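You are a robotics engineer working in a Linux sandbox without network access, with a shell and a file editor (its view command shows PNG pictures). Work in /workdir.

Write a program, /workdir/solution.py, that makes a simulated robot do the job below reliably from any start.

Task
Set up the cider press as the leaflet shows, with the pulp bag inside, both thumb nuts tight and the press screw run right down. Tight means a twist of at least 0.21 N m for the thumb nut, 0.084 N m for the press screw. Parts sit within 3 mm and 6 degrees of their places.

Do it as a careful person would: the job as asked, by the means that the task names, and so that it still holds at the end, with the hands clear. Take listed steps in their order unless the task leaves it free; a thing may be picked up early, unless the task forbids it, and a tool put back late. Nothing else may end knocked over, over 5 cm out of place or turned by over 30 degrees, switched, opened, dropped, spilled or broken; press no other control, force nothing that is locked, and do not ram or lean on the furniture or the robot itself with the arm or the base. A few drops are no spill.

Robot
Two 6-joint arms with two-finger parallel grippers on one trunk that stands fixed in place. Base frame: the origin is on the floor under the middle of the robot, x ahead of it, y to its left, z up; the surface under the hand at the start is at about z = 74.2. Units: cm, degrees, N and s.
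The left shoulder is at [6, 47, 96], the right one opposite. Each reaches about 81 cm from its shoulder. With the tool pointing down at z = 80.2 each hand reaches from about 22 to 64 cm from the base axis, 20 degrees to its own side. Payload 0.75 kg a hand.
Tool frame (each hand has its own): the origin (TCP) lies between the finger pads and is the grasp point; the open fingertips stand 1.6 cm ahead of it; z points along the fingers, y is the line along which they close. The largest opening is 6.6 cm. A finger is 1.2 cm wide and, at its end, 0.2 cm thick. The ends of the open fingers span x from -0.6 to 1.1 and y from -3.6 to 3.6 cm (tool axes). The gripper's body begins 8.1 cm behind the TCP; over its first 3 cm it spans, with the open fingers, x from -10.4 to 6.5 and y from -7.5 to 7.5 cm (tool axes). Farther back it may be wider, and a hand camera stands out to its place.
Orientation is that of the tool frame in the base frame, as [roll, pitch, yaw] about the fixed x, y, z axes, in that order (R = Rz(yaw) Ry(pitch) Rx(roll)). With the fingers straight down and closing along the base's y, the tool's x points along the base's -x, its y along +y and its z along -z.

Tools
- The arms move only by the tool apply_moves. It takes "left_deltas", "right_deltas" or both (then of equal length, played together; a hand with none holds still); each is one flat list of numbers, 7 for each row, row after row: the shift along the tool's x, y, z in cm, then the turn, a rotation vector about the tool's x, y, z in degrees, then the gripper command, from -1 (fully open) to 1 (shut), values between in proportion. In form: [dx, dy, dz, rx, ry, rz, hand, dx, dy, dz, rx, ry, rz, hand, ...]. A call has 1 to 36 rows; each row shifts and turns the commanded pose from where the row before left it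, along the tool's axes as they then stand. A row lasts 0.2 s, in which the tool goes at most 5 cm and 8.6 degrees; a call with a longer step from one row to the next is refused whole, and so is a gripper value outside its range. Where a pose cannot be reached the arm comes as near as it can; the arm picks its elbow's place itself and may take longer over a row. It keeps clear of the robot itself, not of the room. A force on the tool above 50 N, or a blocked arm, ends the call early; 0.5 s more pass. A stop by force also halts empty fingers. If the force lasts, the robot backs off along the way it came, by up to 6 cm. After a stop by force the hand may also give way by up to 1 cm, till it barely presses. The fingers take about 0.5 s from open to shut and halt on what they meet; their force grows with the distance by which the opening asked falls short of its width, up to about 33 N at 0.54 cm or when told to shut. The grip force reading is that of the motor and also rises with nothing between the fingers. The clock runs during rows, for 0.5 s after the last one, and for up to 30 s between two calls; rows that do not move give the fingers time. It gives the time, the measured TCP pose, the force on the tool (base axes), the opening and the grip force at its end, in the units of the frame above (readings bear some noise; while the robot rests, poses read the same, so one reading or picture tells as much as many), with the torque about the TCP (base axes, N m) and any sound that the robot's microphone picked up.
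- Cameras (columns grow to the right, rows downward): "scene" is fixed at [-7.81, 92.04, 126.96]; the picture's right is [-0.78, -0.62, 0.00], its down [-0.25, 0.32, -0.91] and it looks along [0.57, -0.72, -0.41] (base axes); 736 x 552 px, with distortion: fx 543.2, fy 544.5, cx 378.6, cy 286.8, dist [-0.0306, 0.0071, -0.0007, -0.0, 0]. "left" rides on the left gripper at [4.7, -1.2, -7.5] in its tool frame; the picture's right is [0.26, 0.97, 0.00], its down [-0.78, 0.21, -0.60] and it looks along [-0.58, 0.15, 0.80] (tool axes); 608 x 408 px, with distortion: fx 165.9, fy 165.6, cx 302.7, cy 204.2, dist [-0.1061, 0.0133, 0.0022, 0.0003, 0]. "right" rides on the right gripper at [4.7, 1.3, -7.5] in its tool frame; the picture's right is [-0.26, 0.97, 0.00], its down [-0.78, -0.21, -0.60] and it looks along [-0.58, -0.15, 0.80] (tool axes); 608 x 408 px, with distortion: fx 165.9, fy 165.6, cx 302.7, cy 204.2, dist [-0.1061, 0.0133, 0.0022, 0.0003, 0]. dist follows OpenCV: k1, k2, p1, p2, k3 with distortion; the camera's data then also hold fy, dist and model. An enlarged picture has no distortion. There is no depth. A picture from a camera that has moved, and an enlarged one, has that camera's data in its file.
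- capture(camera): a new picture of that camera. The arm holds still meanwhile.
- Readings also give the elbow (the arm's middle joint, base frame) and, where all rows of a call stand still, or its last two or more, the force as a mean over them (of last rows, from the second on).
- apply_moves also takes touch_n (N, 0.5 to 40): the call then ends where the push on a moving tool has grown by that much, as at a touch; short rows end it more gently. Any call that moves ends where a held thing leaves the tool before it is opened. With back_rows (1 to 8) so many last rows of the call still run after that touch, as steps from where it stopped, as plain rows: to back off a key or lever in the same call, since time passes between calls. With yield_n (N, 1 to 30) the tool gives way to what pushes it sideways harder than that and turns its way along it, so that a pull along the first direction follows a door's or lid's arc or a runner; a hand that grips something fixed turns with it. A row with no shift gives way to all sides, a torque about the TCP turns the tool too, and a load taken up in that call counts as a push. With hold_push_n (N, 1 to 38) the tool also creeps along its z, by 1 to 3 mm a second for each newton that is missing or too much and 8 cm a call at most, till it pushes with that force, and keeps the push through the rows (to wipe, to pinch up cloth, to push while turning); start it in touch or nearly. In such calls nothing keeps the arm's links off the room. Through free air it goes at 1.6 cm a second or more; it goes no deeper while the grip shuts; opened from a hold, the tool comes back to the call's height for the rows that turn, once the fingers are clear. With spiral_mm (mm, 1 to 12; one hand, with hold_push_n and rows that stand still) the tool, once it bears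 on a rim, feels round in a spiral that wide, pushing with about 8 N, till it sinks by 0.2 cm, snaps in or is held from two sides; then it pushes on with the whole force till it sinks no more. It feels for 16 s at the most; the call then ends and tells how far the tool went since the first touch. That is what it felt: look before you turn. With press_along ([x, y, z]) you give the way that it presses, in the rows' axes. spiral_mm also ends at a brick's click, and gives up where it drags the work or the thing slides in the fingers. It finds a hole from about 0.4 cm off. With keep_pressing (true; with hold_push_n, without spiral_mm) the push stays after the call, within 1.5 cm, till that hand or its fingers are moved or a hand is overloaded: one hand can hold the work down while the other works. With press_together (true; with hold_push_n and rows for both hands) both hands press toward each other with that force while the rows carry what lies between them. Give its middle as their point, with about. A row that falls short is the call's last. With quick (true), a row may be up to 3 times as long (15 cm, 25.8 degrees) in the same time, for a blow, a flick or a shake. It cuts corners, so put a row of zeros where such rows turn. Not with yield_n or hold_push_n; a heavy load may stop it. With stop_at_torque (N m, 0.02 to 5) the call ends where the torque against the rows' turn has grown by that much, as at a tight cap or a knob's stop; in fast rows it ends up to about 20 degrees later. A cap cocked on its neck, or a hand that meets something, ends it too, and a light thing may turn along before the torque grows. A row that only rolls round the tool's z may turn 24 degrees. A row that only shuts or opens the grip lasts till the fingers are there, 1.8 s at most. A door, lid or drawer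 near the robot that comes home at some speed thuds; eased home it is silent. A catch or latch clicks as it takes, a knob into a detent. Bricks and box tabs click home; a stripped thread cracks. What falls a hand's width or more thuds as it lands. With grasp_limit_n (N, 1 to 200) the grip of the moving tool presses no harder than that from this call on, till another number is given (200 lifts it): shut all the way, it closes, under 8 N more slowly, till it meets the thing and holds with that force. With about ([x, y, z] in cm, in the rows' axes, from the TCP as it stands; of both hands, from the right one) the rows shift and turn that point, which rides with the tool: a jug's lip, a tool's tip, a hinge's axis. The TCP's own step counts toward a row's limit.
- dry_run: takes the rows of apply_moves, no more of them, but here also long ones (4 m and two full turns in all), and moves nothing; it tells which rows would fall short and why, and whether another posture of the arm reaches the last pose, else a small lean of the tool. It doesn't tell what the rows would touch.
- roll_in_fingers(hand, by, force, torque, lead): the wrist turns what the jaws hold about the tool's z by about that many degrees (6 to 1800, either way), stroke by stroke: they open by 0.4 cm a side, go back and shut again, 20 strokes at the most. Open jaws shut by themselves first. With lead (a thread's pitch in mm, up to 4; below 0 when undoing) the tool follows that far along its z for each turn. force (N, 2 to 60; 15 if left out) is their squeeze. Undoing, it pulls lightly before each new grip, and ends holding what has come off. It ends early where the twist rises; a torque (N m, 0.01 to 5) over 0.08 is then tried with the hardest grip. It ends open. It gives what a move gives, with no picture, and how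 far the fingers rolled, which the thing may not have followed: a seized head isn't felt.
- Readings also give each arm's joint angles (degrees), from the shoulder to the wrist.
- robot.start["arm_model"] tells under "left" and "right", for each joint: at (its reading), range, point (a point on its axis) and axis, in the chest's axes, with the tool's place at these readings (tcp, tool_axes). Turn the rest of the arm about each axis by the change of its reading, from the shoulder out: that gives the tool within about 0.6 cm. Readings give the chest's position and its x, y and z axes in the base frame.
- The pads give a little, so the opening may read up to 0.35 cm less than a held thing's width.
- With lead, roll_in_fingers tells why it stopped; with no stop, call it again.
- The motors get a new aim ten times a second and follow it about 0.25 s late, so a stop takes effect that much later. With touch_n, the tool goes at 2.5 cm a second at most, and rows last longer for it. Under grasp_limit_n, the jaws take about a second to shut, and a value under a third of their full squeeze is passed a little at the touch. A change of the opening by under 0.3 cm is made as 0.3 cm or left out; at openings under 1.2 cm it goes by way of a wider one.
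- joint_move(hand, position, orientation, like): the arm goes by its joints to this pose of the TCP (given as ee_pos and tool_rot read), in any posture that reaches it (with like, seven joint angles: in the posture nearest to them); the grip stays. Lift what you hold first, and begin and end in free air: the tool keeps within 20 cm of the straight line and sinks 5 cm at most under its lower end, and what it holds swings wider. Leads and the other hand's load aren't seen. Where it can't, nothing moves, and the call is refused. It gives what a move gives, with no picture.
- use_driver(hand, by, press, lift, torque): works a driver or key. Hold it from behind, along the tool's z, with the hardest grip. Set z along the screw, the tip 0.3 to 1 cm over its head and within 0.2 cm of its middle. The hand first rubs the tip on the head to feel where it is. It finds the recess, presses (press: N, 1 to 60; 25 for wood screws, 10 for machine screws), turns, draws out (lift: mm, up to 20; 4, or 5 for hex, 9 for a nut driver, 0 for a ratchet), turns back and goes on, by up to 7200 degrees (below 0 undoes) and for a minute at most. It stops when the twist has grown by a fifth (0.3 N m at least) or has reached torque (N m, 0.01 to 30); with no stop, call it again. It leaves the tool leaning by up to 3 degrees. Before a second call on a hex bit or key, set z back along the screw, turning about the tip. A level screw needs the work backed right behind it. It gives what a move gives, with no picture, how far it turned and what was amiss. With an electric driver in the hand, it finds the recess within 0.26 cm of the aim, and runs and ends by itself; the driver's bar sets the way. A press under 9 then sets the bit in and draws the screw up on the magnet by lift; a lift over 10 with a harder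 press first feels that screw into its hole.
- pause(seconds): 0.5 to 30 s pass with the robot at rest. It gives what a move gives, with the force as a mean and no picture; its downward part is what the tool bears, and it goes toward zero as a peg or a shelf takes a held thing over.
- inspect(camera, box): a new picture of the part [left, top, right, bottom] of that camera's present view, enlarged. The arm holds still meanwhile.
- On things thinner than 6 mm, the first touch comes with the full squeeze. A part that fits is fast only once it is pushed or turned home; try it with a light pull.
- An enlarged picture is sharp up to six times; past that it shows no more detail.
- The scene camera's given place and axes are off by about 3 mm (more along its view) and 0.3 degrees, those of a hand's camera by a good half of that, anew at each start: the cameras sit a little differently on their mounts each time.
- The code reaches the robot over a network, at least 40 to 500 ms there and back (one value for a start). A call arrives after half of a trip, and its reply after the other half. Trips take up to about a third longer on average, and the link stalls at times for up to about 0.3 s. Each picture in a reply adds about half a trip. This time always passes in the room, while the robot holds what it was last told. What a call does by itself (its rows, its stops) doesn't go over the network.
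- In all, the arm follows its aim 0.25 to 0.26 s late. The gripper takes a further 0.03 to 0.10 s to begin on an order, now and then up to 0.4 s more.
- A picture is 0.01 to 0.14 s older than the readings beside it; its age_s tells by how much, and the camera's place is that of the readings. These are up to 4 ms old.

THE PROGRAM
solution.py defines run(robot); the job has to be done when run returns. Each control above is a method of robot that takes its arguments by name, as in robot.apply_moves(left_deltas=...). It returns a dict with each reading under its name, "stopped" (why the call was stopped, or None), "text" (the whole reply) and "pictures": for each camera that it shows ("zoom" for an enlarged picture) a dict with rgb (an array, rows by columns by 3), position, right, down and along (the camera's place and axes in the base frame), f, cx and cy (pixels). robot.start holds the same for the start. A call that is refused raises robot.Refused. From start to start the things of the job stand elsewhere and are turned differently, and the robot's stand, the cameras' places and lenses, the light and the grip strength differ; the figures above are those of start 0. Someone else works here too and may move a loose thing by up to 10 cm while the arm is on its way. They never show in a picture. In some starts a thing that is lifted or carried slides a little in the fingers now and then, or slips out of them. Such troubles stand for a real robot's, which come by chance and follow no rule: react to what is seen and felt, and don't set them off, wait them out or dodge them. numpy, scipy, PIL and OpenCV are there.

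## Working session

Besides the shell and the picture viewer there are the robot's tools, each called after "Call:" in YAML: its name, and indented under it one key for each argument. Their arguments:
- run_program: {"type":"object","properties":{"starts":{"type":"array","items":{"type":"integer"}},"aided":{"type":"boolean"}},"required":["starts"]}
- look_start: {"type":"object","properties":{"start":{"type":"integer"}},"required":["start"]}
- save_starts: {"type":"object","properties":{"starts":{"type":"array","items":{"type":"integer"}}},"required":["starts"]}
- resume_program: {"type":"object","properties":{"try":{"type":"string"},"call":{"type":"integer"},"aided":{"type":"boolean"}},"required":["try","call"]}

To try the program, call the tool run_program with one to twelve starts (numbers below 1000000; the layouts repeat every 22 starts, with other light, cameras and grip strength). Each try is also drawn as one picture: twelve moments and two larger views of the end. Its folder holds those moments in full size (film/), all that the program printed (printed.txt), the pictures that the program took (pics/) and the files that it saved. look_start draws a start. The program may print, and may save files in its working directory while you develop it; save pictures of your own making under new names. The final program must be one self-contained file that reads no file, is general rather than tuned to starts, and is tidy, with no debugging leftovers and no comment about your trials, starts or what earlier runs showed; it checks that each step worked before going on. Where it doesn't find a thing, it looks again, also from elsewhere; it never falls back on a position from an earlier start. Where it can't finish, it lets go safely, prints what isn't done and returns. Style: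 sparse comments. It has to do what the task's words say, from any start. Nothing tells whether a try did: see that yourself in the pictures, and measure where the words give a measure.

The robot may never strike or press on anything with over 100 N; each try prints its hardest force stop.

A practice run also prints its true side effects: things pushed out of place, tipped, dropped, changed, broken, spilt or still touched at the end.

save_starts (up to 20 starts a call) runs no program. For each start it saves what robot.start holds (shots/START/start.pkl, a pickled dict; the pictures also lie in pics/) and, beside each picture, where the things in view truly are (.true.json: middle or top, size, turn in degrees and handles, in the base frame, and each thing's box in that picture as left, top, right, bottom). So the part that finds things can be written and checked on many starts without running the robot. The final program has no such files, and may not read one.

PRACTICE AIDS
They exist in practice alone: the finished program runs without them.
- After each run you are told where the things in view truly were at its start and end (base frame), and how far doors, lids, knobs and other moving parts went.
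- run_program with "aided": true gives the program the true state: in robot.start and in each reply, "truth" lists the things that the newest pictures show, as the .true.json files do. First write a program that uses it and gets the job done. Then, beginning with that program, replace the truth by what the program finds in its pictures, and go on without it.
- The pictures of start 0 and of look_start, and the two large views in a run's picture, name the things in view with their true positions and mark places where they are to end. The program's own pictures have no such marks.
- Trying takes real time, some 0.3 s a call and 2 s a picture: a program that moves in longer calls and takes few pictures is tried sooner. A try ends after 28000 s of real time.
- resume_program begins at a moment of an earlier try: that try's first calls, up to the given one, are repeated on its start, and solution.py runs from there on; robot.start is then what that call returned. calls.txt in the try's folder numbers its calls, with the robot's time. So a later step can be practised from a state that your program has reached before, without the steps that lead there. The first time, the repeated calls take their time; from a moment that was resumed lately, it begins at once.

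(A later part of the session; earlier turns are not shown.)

```bash
cd /workdir && wc -l src/*.py dev/*.py && cat src/h_bench.py
```

```text
   102 src/a_geom.py
   113 src/b_solid.py
   157 src/c_view.py
   106 src/d_parts.py
   179 src/e_belief.py
   260 src/f_arm.py
   114 src/g_find.py
   247 src/h_bench.py
   371 src/i_hands.py
   128 src/j_job.py
    67 dev/basefit.py
     5 dev/build.py
    20 dev/dbg.py
    47 dev/dims.py
    11 dev/ed.py
    55 dev/fake.py
   104 dev/harness.py
    64 dev/kin.py
     8 dev/m_a.py
     5 dev/m_b.py
    21 dev/m_f.py
    23 dev/m_step.py
    44 dev/m_survey.py
    14 dev/mont.py
     3 dev/off.py
    12 dev/rp.py
     8 dev/sv.py
    33 dev/vis0.py
  2321 total


# ---------------------------------------------------------------- moving, looking and handling

ON_TABLE = np.array([0.7, 0.7, 0.2, 0.4, 0.4, 4.0])
IN_HAND = np.array([0.15, 0.06, 0.15, 1.0, 1.5, 1.0])


def downward(p, tilt=0.0, way=0.0):
    return frame(rz(way) @ turn([0, 180 - tilt, 0]), p)


def about(limit, step):
    return sorted(range(-limit, limit + 1, step), key=abs)


def cells(P):
    """Where points lie on a chart of the table, 1 cm a cell."""
    return tuple(np.moveaxis(np.clip(np.round(P[..., :2]).astype(int) + [0, 70], 0, [99, 149]), -1, 0))


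def distances(P):
    chart = np.ones((100, 150), np.uint8)
    chart[cells(P)] = 0
    return cv2.distanceTransform(chart, cv2.DIST_L2, 5)


def right_of(y):
    return np.mgrid[0:100, -70:y, 0:1].reshape(3, -1).T


class Bench:
    def __init__(self, robot):
        self.belief = belief = Belief(74.2)
        self.left, self.right = Arm(robot, belief, "left"), Arm(robot, belief, "right")
        self.base = Part(belief, "base", base_solids(), 4.4, 180)
        self.rack = Part(belief, "rack", rack_solids(), 2.0, 180)
        self.staves = [Part(belief, "stave", stave_solids(), 0, 180) for _ in SLOTS]
        self.hoop = Part(belief, "hoop", hoop_solids(), HOOP_HEIGHT)
        self.bag = Part(belief, "bag", bag_solids(), 9.6)
        self.plate = Part(belief, "plate", plate_solids(), 0.8)
        self.beam = Part(belief, "beam", beam_solids(), BEAM_HEIGHT, 180)
        self.nuts = [Part(belief, "nut", nut_solids(), NUT_HEIGHT) for _ in range(2)]
        self.screw = Part(belief, "screw", screw_solids(), 1.3, 360, frame(turn([85, 0, 0]), 1.4 * UP))
        self.holder = Part(belief, "holder", holder_solids(), 3.73, 90)
        self.top, self.back = None, np.inf

    table = property(lambda self: self.belief.table)
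    scale = property(lambda self: self.belief.scale)

    def other(self, arm):
        return self.left if arm is self.right else self.right

    def clearance(self, arm, T, ignore=(), opening=None, sweep=(0,)):
        P = at(T, arm.shape(opening))
        P = np.concatenate([P + d for d in sweep])
        things = [part for part in self.belief.parts if part.known and part.parent is not arm] + [self.other(arm)]
        x, y, z = P.T
        leaflet = np.maximum(self.back + 0.55 * (z - self.table) - x, 14 - y) + 1
        deck, shoulders = np.maximum(x - 18.2, z - 83.4), np.hypot(x - 6, np.abs(y) - 47) - 8
        return min(np.min([z - self.table + 1, x - 3, leaflet, deck, shoulders]),
                   *(thing.distance(P) for thing in things if thing not in ignore))

    def merit(self, arm, T, ignore=(), opening=None):
        """0 for a pose with room to come and go, falling below -10 for one that is out of reach or touches something."""
        q = arm.joints_for(T)
        spare = arm.room(q)
        if spare < 0:
            return spare - 100
        clear = self.clearance(arm, T, ignore, opening, (0, 3 * UP, 8 * UP, -5 * T[:3, 2]))
        return 20 * min(clear - 0.5, 0) + min(clear - 2, 0) + min(spare - 20, 0) / 10 - abs(q[5]) / 150

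    def way_up(self, arm, T):
        """The step, a centimetre high, by which the hand best rises from T."""
        def clear(way):
            return min(self.clearance(arm, T, sweep=[k * way for k in (3, 6, 9, 13)]), 2.5) - norm(flat(way))

        return UP if clear(UP) > 2 else max([UP, *(UP + circle(0.4, 8))], key=clear)

    def travel(self, arm, T):
        """Goes to T by the lowest way that keeps clear of everything."""
        start = arm.pose()
        ends = [(E, self.clearance(arm, E), self.way_up(arm, E)) for E in (start, T)]
        (low, high), best = sorted((start[2, 3], T[2, 3])), (-np.inf, None)
        for level in (*np.arange(low, high - 3, 7), *(high + np.array([0, 4, 8, 12, 17, 23]))):
            A, B = (arm.within(moved(E, (level - E[2, 3]) * up)) if level > E[2, 3] else E for E, _, up in ends)
            path = arm.line(A) if norm(A[:3, 3] - start[:3, 3]) > 0.5 else []
            path += arm.arc(arm.joints_for(B, arm.joints_for(T)), path[-1] if path else None)
            path += arm.line(T, start=path[-1]) if norm(B[:3, 3] - T[:3, 3]) > 0.5 else []
            if np.abs(np.diff([arm.q] + path, axis=0)).max() > 60:
                continue
            rooms = [arm.room(q, wrist=-90) for q in [arm.q] + path]
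            worst = min(0, min(rooms) - min(2, rooms[0], rooms[-1]))
            for pose in map(arm.pose, path):
                wanted = min(3.0, *(0.8 * clear - 0.2 + 0.25 * norm((pose - E)[:3, 3]) for E, clear, _ in ends))
                worst = min(worst, (self.clearance(arm, pose) - wanted) / max(wanted, 0.5))
            best = max(best, (worst - 0.01 * max(level - high, 0), path), key=lambda choice: choice[0])
            if worst >= 0:
                break
        if best[0] < -0.85 or ends[1][1] < 0:
            raise Trouble(f"no clear way for the {arm.side} arm")
        if arm.follow(best[1]):
            raise Trouble(f"the {arm.side} arm was stopped")

    def park(self, arm, aside=35):
        T = downward([26, aside * np.sign(arm.shoulder[1]), self.table + 34], 0, -90 * (aside < 35))
        if arm.off(T) > 3:
            self.travel(arm, T)

    def look(self, arm, parts, points=None, needed=0.4):
        """Takes a close picture and fits the parts; tells whether the first of them is there."""
        view = arm.picture(parts[0].body() if points is None else points, 14)
        return self.belief.observe(arm, view, parts, needed)[parts[0]] >= needed

    def calibrate(self):
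        """Finds the base and learns each arm's errors from a round of looks at it."""
        belief, base = self.belief, self.base
        self.park(self.right)
        for arm, side in ((self.left, 1), (self.right, -1)):
            self.travel(arm, downward([36, 3 + 6 * side, 106], 28, -12 * side))
            if not base.known:
                self.find_base(arm)
            spread, views = belief.P.copy(), []
            for distance, tilt, swerve, roll in ((42, 30, 0, 0), (36, 28, 0, 25), (34, 30, 30, 65), (34, 30, -30, 10),
                                                 (32, 20, -20, -50), (32, 15, 0, -95), (34, 42, 15, -20)):
                self.travel(arm, arm.lookout(base.point(z=5), distance, tilt, swerve * side, roll * side))
                views.append((arm.picture(at(base.pose(), circle(11, 8, 4)), 12), arm.q))
                belief.best_fit(arm, views[-1][0], [base], arm.offsets, about(8 * (len(views) < 3), 4))
            belief.P, shares = spread, []
            for view, arm.q in views:
                belief.fade(arm.flex, 0.4, arm.FLEX)
                shares.append(belief.observe(arm, view, [base])[base])
            if np.median(shares) < 0.6:
                raise Trouble("the base does not show clearly")
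            self.park(arm)

    def find_base(self, arm):
        for _ in range(3):
            sight = Sight(arm, arm.picture())
            score, T = sight.candidates(self.base, BENCH, 1)[0]
            if score > 0.7:
                self.base.put(None, T, [3, 3, 0.01, 0.05, 0.05, 6])
                if self.belief.best_fit(arm, sight.view, [self.base], self.base.slot, range(0, 180, 12)) > 0.6:
                    return
            self.base.known = False
            self.travel(arm, moved(arm.pose(), [0, 14 if arm.pose()[1, 3] < 12 else -26, 0]))
        raise Trouble("the base is not to be seen")

    def survey(self, arm):
        """Wide pictures of the arm's half of the table."""
        sights, side = [], np.sign(arm.shoulder[1])
        for x, y, tilt in ((32, 10, 8), (50, 16, 38), (52, 36, 38), (31, 40, 6)):
            self.travel(arm, arm.within(downward([x, y * side, self.table + 31], tilt)))
            sights.append(Sight(arm, arm.picture()))
        return sights

    def close_view(self, arm, part):
        middle = part.body().mean(0)
        size = np.linalg.norm(part.body() - middle, axis=1).max()
        poses = [arm.lookout(middle, 17 + 1.2 * size + back, tilt, swerve)
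                 for back in (0, 6, 12) for tilt, swerve in ((12, 0), (22, 50), (22, -50))]
        seen = [np.mean(first_hit(self.belief.placed(arm)[:-2], at(T, arm.lens[:3, 3]), part.body() - at(T, arm.lens[:3, 3]))[2]
                        == [p for p in self.belief.parts if p.known].index(part)) for T in poses]
        merits = [self.merit(arm, T) + 4 * share - 0.1 * k for k, (T, share) in enumerate(zip(poses, seen))]
        self.travel(arm, poses[int(np.argmax(merits))])

    def confirm(self, arm, part, T):
        """Looks closely at where the part seems to lie, and keeps it there if it does."""
        belief = self.belief
        self.lay(part, T)
        self.close_view(arm, part)
        x, P = belief.x.copy(), belief.P.copy()
        view = arm.picture(part.body(), 16)
        share = belief.best_fit(arm, view, [part], part.slot, about(90, 6) if part is self.base else about(8 * (part.period > 0), 4))
        view.T = arm.camera()
        likeness = Sight(arm, view).likeness(part, part.pose())
        log("confirm", part.name, part.point(), share, likeness)
        if share < 0.45 or likeness < 0.2:
            belief.x, belief.P, part.known = x, P, False
        return part.known

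    def lay(self, part, T):
        sigma = ON_TABLE * [1, 1, 1, 1, 1, part.period > 0]
        part.put(None, T, [0.7, 0.7, 0.25, 6, 6, 5] if part is self.screw else sigma)
        if part is self.rack:
            for stave, slot in zip(self.staves, SLOTS):
                stave.put(part, part.sized(slot), [0.08, 0.08, 0.05, 1.0, 1.0, 1.5])

    def pick_out(self, part, sights, zone=BENCH):
        """Tries the likeliest places for the part in the sights."""
        found = sorted((c for sight in sights for c in sight.candidates(part, zone)), key=lambda c: -c[0])
        tried = []
        for score, T in found:
            on_table = self.top[cells(T[:3, 3] + circle(7, 24))].mean() > 0.25
            if score > 0.6 and on_table and len(tried) < 7 and all(norm(T[:3, 3] - p) > 2.5 for p in tried):
                tried.append(T[:3, 3])
                arm = self.left if T[1, 3] > -6 else self.right
                if self.other(arm).pose()[1, 3] * np.sign(arm.shoulder[1]) > -28:
                    self.park(self.other(arm))
                log("candidate", part.name, score)
                if self.confirm(arm, part, T):
                    for sight in sights:
                        sight.cover([(part.solids, part.pose(), self.scale)])
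                    return True
        return False

    def find_again(self, arm, part):
        """Looks for a part that is not where it was: first around that place, then all over the table."""
        log("find_again", part.name)
        around = part.point()[:2] + [[-14, -14], [14, 14]]
        middle, part.known = part.body().mean(0), False
        for attempt in range(3):
            if attempt < 2:
                self.travel(arm, arm.lookout(middle, 36, 15, 40 * attempt))
                sights = [Sight(arm, arm.picture())]
            else:
                sights = self.survey(arm)
            if self.pick_out(part, sights, around if attempt < 2 else BENCH):
                return
        raise Trouble(f"the {part.name} is lost")

    def find_kit(self):
        sights = self.survey(self.right)
        self.park(self.right)
        sights += self.survey(self.left)
        P = np.mgrid[0:100, -70:80, 0:1][..., 0].transpose(1, 2, 0) + self.table * UP
        self.top = np.uint8(cv2.blur(np.float32(sum(sight.table_votes(P) for sight in sights)), (3, 3)) > 0)
        for part in (self.beam, self.plate, self.hoop, self.bag, *self.nuts, self.rack, self.screw):
            if not part.known and not self.pick_out(part, sights):
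                raise Trouble(f"the {part.name} is not to be found")
        self.pick_out(self.holder, sights, self.screw.point()[:2] + [[-18, -18], [18, 18]])
        self.chart_table(self.top)
        self.park(self.right)

    def chart_table(self, light):
        """Charts the free table: light, of a piece with where the kit lies, and short of the leaflet behind it."""
        known = np.concatenate([part.body()[:, 1::-1] for part in self.belief.parts if part.known]) + [70, 0]
        outline = cv2.convexHull(np.int32(known.round()))
        self.back = max(part.body()[:, 0].max() for part in (self.hoop, self.bag, self.plate)) + 2
        light[int(self.back):, 84:] = 0
        light = cv2.morphologyEx(cv2.fillConvexPoly(light, outline, 1), cv2.MORPH_OPEN, np.ones((7, 7)))
        pieces = cv2.connectedComponents(light)[1]
        self.top = cv2.fillConvexPoly(np.uint8(pieces == pieces[cells(self.base.point())]), outline, 1)

    def on_top(self, P):
        """Whether the table is under all these points."""
        return bool(self.top[cells(P)].all())
```

```bash
cd /workdir && cat src/j_job.py && cat dev/m_b.py && cat dev/lg.sh
```

```text
# ---------------------------------------------------------------- the job

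STAVE_SIDE = Grip((0, 0, STAVE_LENGTH - 6.5), 0.96, 62, play=2.0)
STAVE_TOP = Grip((0, 0, STAVE_LENGTH - 0.3), 0.96, 15, way=180, play=2.0)
SCREW_HUB = Grip((0, 0, 0), 2.6, ahead=0.8)
BASKET_TOP = POCKET_FLOOR + STAVE_LENGTH + 0.23


class Job(Hands):
    def lack(self, T):
        """Centimetres by which the left arm falls short of the work on a base at T."""
        points = [*circle(5.33, 10, RING_TOP + STAVE_LENGTH + 1), (-POST, 0, STUD_TOP + 3), (POST, 0, STUD_TOP + 3),
                  (0, 0, POST_TOP + 2.8 + SCREW_LENGTH)]
        return -min(map(self.left.stretch, at(T, np.array(points) * self.scale)))

    def lay_aside(self, nut):
        """Moves the nut out of the middle of the table, where the press is to stand."""
        if nut.point()[1] < 32:
            self.bring(nut, self.left, lambda: GRIPS["nut"][:1], distances(right_of(34)))

    def mount(self, part, seat, depth, marks=(), push=0.4):
        """Lowers the part in the left hand to its seat on the base, lets go and checks it."""
        left, base = self.left, self.base
        self.lower(left, part, lambda: base.pose() @ base.sized(seat), depth * self.scale, [base, *marks], push)
        self.let_go(left, part, base, [0.15, 0.15, 0.3, 1.5, 1.5, 2])
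        seen = self.look(left, [part, base])
        log("mounted", part.name, seen, part.local()[:3, 3] / self.scale - seat[:3, 3], part.local()[:3, 2] / RAD)

    def take(self, part, seat, depth):
        goal = self.base.pose() @ self.base.sized(seat)
        self.park(self.right)
        self.pick(self.left, part, lambda: self.plan_grip(self.left, part, GRIPS[part.name], goal, depth + 1.5)[1])

    def rank(self, stave):
        """The stave's place along the rack, counted from the right."""
        return stave.start[0, 3] * np.sign(self.rack.pose()[1, 0])

    def fit_stave(self, pocket):
        self.park(self.left, 16)
        stave = min((stave for stave in self.staves if stave.parent is self.rack), key=self.rank)
        self.pick(self.right, stave, lambda: STAVE_SIDE, lift=3.5)
        self.hand_over(self.right, self.left, stave, STAVE_TOP)
        self.travel(self.right, moved(self.right.pose(), [0, -10, 0]))
        self.mount(stave, pocket @ shift(z=POCKET_FLOOR), RING_TOP - POCKET_FLOOR)

    def fit_hoop(self):
        seat = shift(z=BASKET_TOP - HOOP_HEIGHT)
        self.take(self.hoop, seat, 1.63)
        self.mount(self.hoop, seat, 1.63)

    def fit_bag(self):
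        seat = shift(z=2.3)
        self.take(self.bag, seat, BASKET_TOP - 2.3)
        self.mount(self.bag, seat, BASKET_TOP - 2.3, [self.hoop])

    def fit_plate(self):
        seat = shift(z=11.9)
        self.take(self.plate, seat, BASKET_TOP - 11.9)
        self.mount(self.plate, seat, BASKET_TOP - 11.9, [self.hoop])

    def fit_beam(self):
        seat = shift(z=POST_TOP)
        self.take(self.beam, seat, STUD_TOP - POST_TOP)
        self.mount(self.beam, seat, STUD_TOP - POST_TOP)

    def tighten(self, torque):
        """Turns on by degrees with the hardest grip; tells whether the part bears the torque."""
        left = self.left
        left.fingers(0)
        for _ in range(12):
            left.roll(left.command[5] + np.clip((torque - left.torque) / 0.13, 0.5, 2))
            log("probe", left.command[5] - left.q[5], left.q[5], left.torque)
            if left.torque > torque:
                left.roll(left.q[5] + left.play[5])
                return True
        return False

    def run_down(self, part, grip, lowest, lift, torque):
        """Turns the part in the left hand down its thread, stroke by stroke, until it bears the torque."""
        left, base = self.left, self.base
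        G, friction = grip.pose(self.scale), 0.03
        for count in range(60):
            stopped = left.roll(155, 12, stop_at_torque=0.12, grasp_limit_n=16)
            log("stroke", part.name, count, stopped, left.q[5], left.torque, left.opening, left.force, left.pose()[:3, 3])
            tight = stopped and self.tighten(1.3 * torque + 0.04 + friction)
            if count == 0:
                z = left.pose()[2, 3]
                left.glide(moved(left.pose(), 0.4 * UP), 0.3, free=False)
                log("pull", left.pose()[2, 3] - z, left.force)
                left.glide(moved(left.pose(), (z - left.pose()[2, 3]) * UP), 0.3, free=False)
            now = inv(base.pose()) @ part.pose()
            part.put(base, frame(rz(heading(now[:3, 0])), flat(lowest) * self.scale + now[2, 3] * UP),
                     [0.04, 0.04, 0.15, 0.5, 0.5, 8 * (part.period > 0)])
            left.fingers(grip.opening(self.scale))
            if lift or tight:
                left.glide(left.within(moved(left.pose(), max(lift, 3 * tight) * UP)), 1.5)
            if tight:
                return
            left.roll(left.q[5] - 180 if part.period else -155)
            friction = abs(left.torque)
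            self.look(left, [part, self.beam, base])
            log("height", part.local()[:3, 3] / self.scale, friction)
            T = moved(part.pose() @ G, max(lowest[2] * self.scale - part.local()[2, 3], 0) * UP)
            twist = wrap(left.q[5] - left.joints_for(T)[5])
            T = T @ frame(rz(180 * round(twist / 180) if part.period else twist))
            self.close_in(left, T, tolerance=0.15)
            if not self.attach(left, part, inv(part.pose()) @ T, grip.width):
                raise Trouble(f"the {part.name} cannot be gripped again")
            left.glide(moved(left.pose(), -0.15 * UP), 1.0, free=False)
        raise Trouble(f"the {part.name} does not come tight")

    def fit_nut(self, nut, side):
        left, base = self.left, self.base
        seat = shift(side * POST, 0, STUD_TOP - 0.6)
        self.fetch(left, nut, lambda: GRIPS["nut"][:1])
        self.lower(left, nut, lambda: base.pose() @ base.sized(seat), 0.6, [base, self.beam], 0.3, roll=-150)
        self.run_down(nut, low_grip(0, 0.25, 2.9, 0), (side * POST, 0, POST_TOP + BEAM_HEIGHT), 0, 0.21)

    def fit_screw(self):
        left, right, base, screw = self.left, self.right, self.base, self.screw
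        seat = shift(z=POST_TOP + 1.84 - 0.6 + SCREW_LENGTH)
        self.fetch(right, screw, lambda: self.screw_grips(True, [0]))
        self.hand_over(right, left, screw, SCREW_HUB)
        self.park(right)
        self.lower(left, screw, lambda: base.pose() @ base.sized(seat), 0.6, [self.beam], 0.3, foot=(0, 0, -SCREW_LENGTH), roll=-150)
        self.run_down(screw, SCREW_HUB, (0, 0, POST_TOP + 3), 2.2, 0.084)
N=int(os.getcwd().split('start')[-1].split('_')[0]) if 'start' in os.getcwd() else -1
STAGES=[('kit',lambda J:(J.calibrate(),J.find_kit())),('aside',lambda J:[J.lay_aside(n) for n in sorted(J.nuts,key=lambda n:-n.point()[1])]),('tow',lambda J:J.tow(J.lack))]
LATE=[('beam',lambda J:J.fit_beam()),('nut0',lambda J:J.fit_nut(J.nuts[0],1)),('nut1',lambda J:J.fit_nut(J.nuts[1],-1)),('screw',lambda J:J.fit_screw())]
EARLY=[('s%d'%k,lambda J,k=k:J.fit_stave(POCKETS[k])) for k in range(10)]+[('hoop',lambda J:J.fit_hoop()),('bag',lambda J:J.fit_bag()),('plate',lambda J:J.fit_plate())]
STAGES+=EARLY[-2:]+LATE if N in (6,1,3) else EARLY+LATE
#!/bin/bash
# lg.sh run from-pattern [grep -v pattern]
sed -n "/$2/,\$p" /workdir/runs/$1/log.txt | sed 's/dq .* F/F/; s/array//g; s/  */ /g; s/\[ /[/g; s/ \]/]/g' | grep -v "${3:-^$}" | cut -c1-${4:-230}
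```

```bash
cd /workdir && cat src/i_hands.py
```

```text
class Grip:
    """A hold on a part: the point between the pads, how far ahead of the TCP it lies, and the hand's axes."""

    def __init__(self, point, width, tilt=0.0, ahead=0.0, way=0.0, play=1.8, lie=np.eye(3), lean=0.0):
        self.point, self.width, self.tilt, self.ahead, self.play = point, width, tilt, ahead, play
        self.axes = lie.T @ downward(point, tilt, way)[:3, :3]
        self.lean = shift(z=ahead) @ frame(turn([lean, 0, 0])) @ shift(z=-ahead)
        self.cost = tilt / 25 + abs(lean) / 3

    def pose(self, scale):
        return frame(self.axes, np.multiply(self.point, scale)) @ shift(z=-self.ahead) @ self.lean

    def way_back(self, T):
        return -T[:3, 2] if self.tilt > 60 else UP

    def opening(self, scale):
        return min(self.width * scale + self.play, 6.6)


def low_grip(y, floor, width, tilt):
    """A grip whose fingertips just clear the floor."""
    return Grip((0, y, floor + 0.25 + 0.6 * np.cos(tilt * RAD) + np.sin(tilt * RAD)), width, tilt, 1.05)


TILTS = (0, 15, 30)
GRIPS = {"nut": [low_grip(0, 0, 2.9, tilt) for tilt in (*TILTS, 40)],
         "plate": [low_grip(0, 0.85, 4.28, tilt) for tilt in TILTS],
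         "beam": [low_grip(0, 0, 2.92, tilt) for tilt in TILTS]
         + [Grip((0, 0, 1.15), 2.92, ahead=1.05, play=1.2, lean=lean) for lean in (-11, 11)],
         "hoop": [low_grip(y, 0.65, 1.65, tilt) for tilt in TILTS for y in (-5.6, 5.6)],
         "bag": [low_grip(0, 9.7, 1.9, tilt) for tilt in (*TILTS, 42)]}


class Hands(Bench):
    def best_turn(self, arm, part, T, G, opening, rise=3.0, ignore=(), roll=None):
        """Merit and pose of the best of the part's like turns at T, for a hand that holds it at G."""
        choices = []
        for a in range(0, 360, part.period or 20 if roll is None else 5):
            E = T @ frame(rz(a)) @ G
            merit = self.merit(arm, E, (part, *ignore), opening)
            merit -= 0 if roll is None else abs(arm.joints_for(E)[5] - roll)
            choices.append((merit + min(arm.spare(moved(E, rise * UP)) - 5, 0), T @ frame(rz(a))))
        return max(choices, key=lambda choice: choice[0])

    def plan_grip(self, arm, part, grips, goal=None, rise=3.0):
        """Merit and grip for taking the part from where it is, and for setting it at the goal."""
        choices = []
        for grip in grips:
            G, opening = grip.pose(self.scale), grip.opening(self.scale)
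            merit = self.best_turn(arm, part, part.pose(), G, opening, ignore=self.belief.arms)[0] - grip.cost
            if goal is not None:
                merit += self.best_turn(arm, part, goal, G, grip.width + 0.8, rise, self.belief.arms)[0]
            choices.append((merit, grip))
        return max(choices, key=lambda choice: choice[0])

    def close_in(self, arm, T, point=(0, 0, 0), tolerance=0.1, way=UP):
        """Comes down to T in shrinking steps, until the point of the hand is over its place."""
        arm.glide(moved(T, 0.6 * way), 1.5)
        for _ in range(6):
            arm.glide(T, 1.0)
            miss = at(T, point) - at(arm.pose(), point)
            log("close_in", miss, gap(arm.pose(), T)[3:])
            if norm(miss - 0.7 * way * (miss @ way)) < tolerance:
                break

    def attach(self, arm, part, G, width):
        """Shuts the hand on the part, which the pads centre; tells whether it is held."""
        arm.fingers(0)
        log("grip", part.name, arm.opening, width * self.scale)
        if not -0.65 < arm.opening - width * self.scale < (0.6 if part is self.bag else 0.3):
            return False
        slip = gap(G, inv(part.pose()) @ arm.pose())
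        across = G[:3, 1]
        slip = np.r_[slip[:3] - across * (slip[:3] @ across), across * (slip[3:] @ across)]
        part.put(arm, inv(nudge(G, slip)), IN_HAND)
        arm.held = arm.opening
        return True

    def reach_for(self, arm, part, choose, back):
        """Sights the part from close by; gives the grip that choose() names and the hand's pose in the part's frame."""
        for _ in range(3):
            grip = choose()
            G, opening = grip.pose(self.scale), grip.opening(self.scale)
            merit, T = self.best_turn(arm, part, part.pose(), G, opening)
            if merit < -12:
                raise Trouble(f"the {arm.side} hand cannot get at the {part.name}")
            hold = inv(part.pose()) @ T @ G
            arm.grip = 1 - opening / 3.3
            self.travel(arm, arm.within(moved(T @ G, back * grip.way_back(T @ G))))
            if self.sight(arm, part) and norm((part.pose() @ hold - T @ G)[:3, 3]) < 1.5:
                return grip, hold
        raise Trouble(f"the {part.name} does not show clearly")

    def sight(self, arm, part):
        """Checks on the part from where the hand is; if it is gone, finds it again and says no."""
        if self.look(arm, [part] + [part.parent] * isinstance(part.parent, Part), needed=0.45):
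            return True
        self.find_again(arm, part.parent if isinstance(part.parent, Part) else part)
        return False

    def pick(self, arm, part, choose, back=5.0, lift=3.0):
        for _ in range(3):
            grip, hold = self.reach_for(arm, part, choose, back)
            T = part.pose() @ hold
            way = grip.way_back(T)
            self.close_in(arm, moved(T, 2.2 * way), tolerance=0.2, way=way)
            if not self.sight(arm, part):
                continue
            T, loose = part.pose() @ hold, part.parent is None
            self.close_in(arm, T, (0, 0, 1), 0.12, way)
            if arm.off(T) < 0.7 and self.attach(arm, part, hold @ inv(grip.lean), grip.width):
                arm.glide(moved(arm.pose(), lift * (self.way_up(arm, arm.pose()) if loose else UP)), 1.2)
                return
            arm.fingers(grip.opening(self.scale))
            arm.glide(arm.within(moved(arm.pose(), back * way)), 1.5)
        raise Trouble(f"the {part.name} cannot be taken")

    def let_go(self, arm, part, parent, sigma, play=0.8, rise=4.0):
        ground = shift(z=self.table) if parent is None else parent.pose()
        part.put(parent, inv(ground) @ part.pose(), sigma)
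        arm.fingers(arm.held + play)
        arm.glide(arm.within(moved(arm.pose(), rise * UP)), 1.5)

    def lower(self, arm, part, goal, depth, marks, push=0.4, ignore=(), foot=(0, 0, 0), roll=None):
        """Lowers the held part to goal(), a seat this deep; gives how far it stayed above it."""
        T = self.best_turn(arm, part, goal(), inv(part.local()), arm.held + 0.8, depth + 1.5, ignore, roll)[1]
        twist = inv(goal()) @ T

        def hand(height):
            return moved(goal() @ twist @ inv(part.local()), height * UP)

        self.travel(arm, arm.within(hand(depth + 2.0)))
        for attempt in range(7):
            part.doubt(IN_HAND)
            for height, tolerance in ((1.1, 0.3), (0.4, 0.08)):
                self.look(arm, [part, *marks], np.r_[part.body(), part.body(goal())])
                self.close_in(arm, hand(depth + height), at(part.local(), foot), tolerance)
            arm.glide(hand(max(depth - 0.9, -push)), 0.5, free=False)
            short = (at(part.pose(), foot) - at(goal() @ twist, foot))[2]
            log("lower", part.name, attempt, short, depth, gap(arm.pose(), hand(short)), arm.force)
            if short < depth - 0.45 or depth < 0.5:
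                if depth > 3:
                    arm.glide(hand(0.6), 0.5, free=False, touch_n=12)
                if part.point()[2] - goal()[2, 3] < 1.8:
                    arm.glide(hand(-push), 0.7, free=False)
                short = (part.point() - goal()[:3, 3])[2]
                log("seated", part.name, short, gap(arm.pose(), hand(short)), arm.force)
                return short
            arm.glide(hand(depth + 1.1), 1.0)
        raise Trouble(f"the {part.name} does not go in")

    def set_down(self, arm, part, spot):
        self.lower(arm, part, lambda: shift(z=self.table) @ spot, 0, [], 0.25)
        self.let_go(arm, part, None, ON_TABLE)
        self.lay(part, spot)
        self.sight(arm, part)

    def meeting(self, giver, taker, part, G):
        """Where both hands have room to hold the part, and the taker's pose in its frame."""
        H, choices = inv(part.local()), []
        level = rz(-heading(H[:3, 2]))
        for hold in (G, frame(rz(180)) @ G):
            apart = min(solid.distance(at(inv(H) @ hold, taker.shape(4))).min() for solid in BODY)
            for x, y, way in ((28, 2, 100), (28, -3, 100), (28, 2, 80), (24, -3, 90), (32, 0, 70)):
                for lean in (0, 15, 30):
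                    R = rz(way) @ turn([0, lean, 0]) @ level
                    T = frame(R, [x, y, self.table + 30] - R @ hold[:3, 3])
                    merit = self.merit(giver, T @ H, [taker]) + self.merit(taker, T @ hold, [giver, part])
                    choices.append((merit + 10 * min(apart - 2, taker.spare(T @ hold @ shift(z=-6)) - 4, 0), T, hold))
        return max(choices, key=lambda choice: choice[0])[1:]

    def hand_over(self, giver, taker, part, grip):
        """The giver holds the part at a place between the arms, and the taker grips it there."""
        place, G = self.meeting(giver, taker, part, grip.pose(self.scale))
        taker.grip = 1 - grip.opening(self.scale) / 3.3
        self.park(taker, 16)
        self.travel(giver, place @ inv(part.local()))
        self.travel(taker, part.pose() @ G @ shift(z=-5.5))
        part.doubt(IN_HAND * 2)
        for back in (2.6, 0):
            if not self.look(taker, [part]):
                raise Trouble(f"the {part.name} does not show in the {giver.side} hand")
            self.close_in(taker, part.pose() @ G @ shift(z=-back), tolerance=0.3 if back else 0.12)
        if not self.attach(taker, part, G, grip.width):
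            taker.fingers(grip.opening(self.scale))
            taker.glide(taker.pose() @ shift(z=-7))
            raise Trouble(f"the {taker.side} hand missed the {part.name}")
        giver.fingers(giver.held + 2.2)
        giver.glide(giver.pose() @ shift(z=-7))

    def grips(self, part):
        return self.screw_grips(True) + self.screw_grips(False) if part is self.screw else GRIPS[part.name]

    def screw_grips(self, by_shank, tilts=(0, 15, 30, 45, 56)):
        """Grips across the shank or the bar of the screw as it lies."""
        T, grips = self.screw.pose(), []
        points = [(0, 0, z) for z in (-6, -7.5, -4.8, -8.7)] if by_shank else [(x, 0, 0) for x in (2.9, -2.9, 3.6, -3.6)]
        for point in points:
            for tilt in tilts:
                for way in heading(T[:3, 2 * by_shank]) + np.array([0, 180]):
                    p = self.screw.point(*point)
                    p[2] = max(p[2], self.table + low_grip(0, 0, 0, tilt).point[2])
                    grips.append(Grip(at(inv(T), p) / self.scale, 1.04 if by_shank else 0.73, tilt, 1.05, way, 1.3, T[:3, :3]))
        return grips

    def spot_for(self, part, user, wanted, barred=np.inf):
        """The arm that can lay the part on a free place from which the user takes it by a wanted grip, and that place."""
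        others = np.concatenate([p.body() for p in self.belief.parts if p.known and p is not part])
        edge = cv2.distanceTransform(self.top, cv2.DIST_L2, 5)
        room = np.minimum(np.minimum(distances(others) - 2.2, barred - 2.5), edge - 2)
        grid = np.mgrid[24:70, -55:65, 0:1].reshape(3, -1).T
        spare = np.array([user.stretch(p + (self.table + 3) * UP) for p in grid])
        within = (spare > 1 - max(grip.tilt for grip in wanted) / 4) & (spare < 30)
        grid, spare = grid[within], spare[within]
        choices, height = [], part.local()[2, 3] * UP
        for a in about(90, 30) if part.period else (0,):
            R = rz(a) @ part.pose()[:3, :3]
            least = room[cells(grid[:, None] + part.body(frame(R)))].min(1)
            cost = (np.linalg.norm(grid - flat(part.point()), axis=1) - 3 * np.minimum(least, 2.5)
                    - 1.2 * np.minimum(spare, 4) + abs(a) / 15)
            choices += [(c, a, R, p + height) for c, p in zip(cost[least >= 0], grid[least >= 0])]
        movers = [(arm, [grip for grip in self.grips(part) if self.plan_grip(arm, part, [grip])[0] > -7])
                  for arm in (user, self.other(user))]
        tried = []
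        for _, a, R, p in sorted(choices, key=lambda choice: choice[0]):
            if len(tried) < 40 and all(norm(p - q) > 2.5 or a != b for b, q in tried):
                tried.append((a, p))
                T = frame(R, p + self.table * UP)
                for arm, grips in movers:
                    if self.can_hold(arm, part, T, grips) and self.can_hold(user, part, T, wanted):
                        return arm, part, frame(R, p)
        return None

    def can_hold(self, arm, part, T, grips):
        return any(self.best_turn(arm, part, T, grip.pose(self.scale), grip.opening(self.scale),
                                  ignore=self.belief.arms)[0] > -4 for grip in grips)

    def shift_part(self, arm, part, spot):
        self.park(self.other(arm))
        self.pick(arm, part, lambda: self.plan_grip(arm, part, self.grips(part), moved(spot, self.table * UP))[1])
        self.set_down(arm, part, spot)

    def bring(self, part, user, wanted, barred=np.inf):
        """Lays the part where the user can take it by one of wanted(), by way of a place between the arms if need be."""
        for _ in range(2):
            move = self.spot_for(part, user, wanted(), barred)
            if move:
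                return self.shift_part(*move)
            move = self.spot_for(part, user, self.grips(part))
            if move:
                self.shift_part(*move)
        raise Trouble(f"the {part.name} cannot be brought within reach")

    def fetch(self, arm, part, wanted):
        if not self.can_hold(arm, part, part.pose(), wanted()):
            self.bring(part, arm, wanted)
        self.park(self.other(arm))
        self.pick(arm, part, lambda: self.plan_grip(arm, part, wanted())[1])

    def towed(self, hitch, way):
        """The base's poses, centimetre by centimetre, while its rim is drawn along a line at this bearing."""
        rim, axle = (flat(self.base.point(*r * bearing(hitch))) for r in (RIM, -3.5))
        for _ in range(36):
            along = unit(rim - axle)
            yield frame(rz(heading(along) - hitch), rim - RIM * self.scale * along + self.table * UP)
            rim, axle = rim + bearing(way), rim - (RIM + 3.5) * self.scale * along

    def rim_hold(self, T, hitch, flip):
        """The left hand on the rim of a base at T, leaning as far as its reach demands."""
        tip = at(T, (RIM * bearing(hitch) + 2.6 * UP) * self.scale)
        for lean in range(0, 26, 2):
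            R = turn(lean * bearing(heading(tip - self.left.shoulder) - 90)) @ T[:3, :3]
            E = frame(R, tip) @ downward((0, 0, 1.65), 0, hitch + flip)
            if self.left.spare(moved(E, 3 * UP)) > 6:
                break
        return E

    def tows(self, lack):
        """Ways to draw the base until nothing lacks, the cheapest first, with the parts that must make way."""
        costs = {self.plate: 1.5, self.hoop: 2, self.beam: 2, self.bag: 2, **dict.fromkeys(self.nuts, 1)}
        things = [p for p in self.belief.parts if p.known and p.parent is None and p is not self.base]
        home, now, found = heading(self.left.shoulder - self.base.point()), distances(self.base.body()), []
        for hitch in (*range(-165, -100, 12), *range(-75, -10, 12), *range(15, 80, 12), *range(105, 170, 12)):
            facing = heading(self.base.pose()[:3, 0]) + hitch
            for way in facing + np.arange(-50, 51, 10) if abs(wrap(facing - home)) < 75 else ():
                track = list(self.towed(hitch, way))
                end = next((k for k, T in enumerate(track) if lack(T) < -0.8), None)
                if not end:
                    continue
                swept = np.concatenate([self.base.body(T) for T in track[1:end + 1]])
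                lane = distances(swept)
                blockers = [p for p in things if lane[cells(p.body())].min() < min(2.2, now[cells(p.body())].min())]
                if self.on_top(swept) and all(p in costs for p in blockers):
                    found += [(sum(costs[p] for p in moving) + end / 15 + abs(way - facing) / 40, hitch, track[:end + 1], moving, swept)
                              for moving in (blockers, blockers + [self.bag])[:1 + (self.bag in set(things) - set(blockers))]]
        return sorted(found, key=lambda tow: tow[0])

    def plan_tow(self, lack):
        left, base = self.left, self.base
        aboard = [base, self.right] + [p for p in self.belief.parts if p.parent is base]
        for _, hitch, track, blockers, swept in self.tows(lack):
            choices = []
            for flip in (-90, 90):
                poses = [self.rim_hold(T, hitch, flip) for T in track[::3] + track[-1:]]
                own = min(base.distance(at(E, BODY_CLOUD), T) for E, T in zip(poses, track[::3] + track[-1:]))
                choices.append((min(self.merit(left, E, aboard + blockers, 2.2) for E in poses) + 20 * min(own - 1.2, 0),
                                flip, np.concatenate([at(E, BODY_CLOUD) for E in poses])))
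            merit, flip, hand = max(choices, key=lambda choice: choice[0])
            if merit < -5:
                continue
            moves, places = [], {part: part.start for part in blockers}
            for part in sorted(blockers, key=lambda p: -np.ptp(p.points[:, :2])):
                barred = np.r_[swept, hand[hand[:, 2] < part.body()[:, 2].max() + 2.5], right_of(0)]
                move = self.spot_for(part, left, GRIPS[part.name], distances(barred))
                if move is None:
                    break
                moves.append(move)
                part.start = move[2]
            for part, start in places.items():
                part.start = start
            if len(moves) == len(blockers):
                return hitch, flip, track, moves
        raise Trouble("the base cannot be brought within reach")

    def draw(self, hitch, flip, track):
        """Draws the base along the track by its rim, making up for the arm's give."""
        left, base = self.left, self.base
        poses = [self.rim_hold(T, hitch, flip) for T in track]
        lead = -1.4 * UP
        stopped = left.follow([left.joints_for(moved(E, min(k / 3, 1) * lead)) for k, E in enumerate(poses)][1:], free=False)
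        for _ in range(3):
            short = flat(gap(left.pose(), poses[-1]))
            log("towed", short, left.force, left.opening, gap(left.pose(), poses[-1])[2:])
            if stopped or not 0.6 < norm(short) < 8 - norm(lead):
                break
            lead += 0.9 * short
            stopped = left.follow([left.joints_for(moved(poses[-1], lead - t * short)) for t in (0.6, 0.3, 0)], free=False)
        base.put(None, moved(track[-1], -self.table * UP), [1.5, 1.5, 0.1, 0.2, 0.2, 5])
        left.glide(left.pose(), 1.0, free=False)

    def tow(self, lack):
        """Draws the base toward the left arm until lack(its pose) is gone."""
        left, base = self.left, self.base
        for _ in range(6):
            if lack(base.pose()) <= 0.5:
                return
            hitch, flip, track, moves = self.plan_tow(lack)
            log("tow", hitch, len(track), track[-1][:3, 3], flip, [(a.side, p.name, s[:2, 3]) for a, p, s in moves])
            for move in moves:
                self.shift_part(*move)
            self.park(self.right)
            left.fingers(2.2)
            self.travel(left, moved(self.rim_hold(base.pose(), hitch, flip), 3.5 * UP))
            if not self.sight(left, base) or norm(base.point() - track[0][:3, 3]) > 1.5:
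                continue
            self.close_in(left, moved(self.rim_hold(base.pose(), hitch, flip), 1.8 * UP), tolerance=0.25)
            self.close_in(left, self.rim_hold(base.pose(), hitch, flip), tolerance=0.25)
            left.fingers(0)
            log("rim", left.opening)
            self.draw(hitch, flip, track)
            left.fingers(2.2)
            left.glide(left.within(moved(left.pose(), 4 * UP)), 1.5)
            left.glide(left.within(moved(left.pose(), 15 * UP)))
            self.close_view(left, base)
            guesses = [gap(track[-1], T @ frame(rz(a))) for T in track[::-3] for a in about(16, 8)]
            self.belief.best_fit(left, left.picture(np.r_[base.body(), base.body(track[0])], 10), [base], base.slot, guesses)
            self.sight(left, base)
            log("base at", base.point(), heading(base.pose()[:3, 0]), heading(track[-1][:3, 0]), lack(base.pose()))
        raise Trouble("the base does not come within reach")
```

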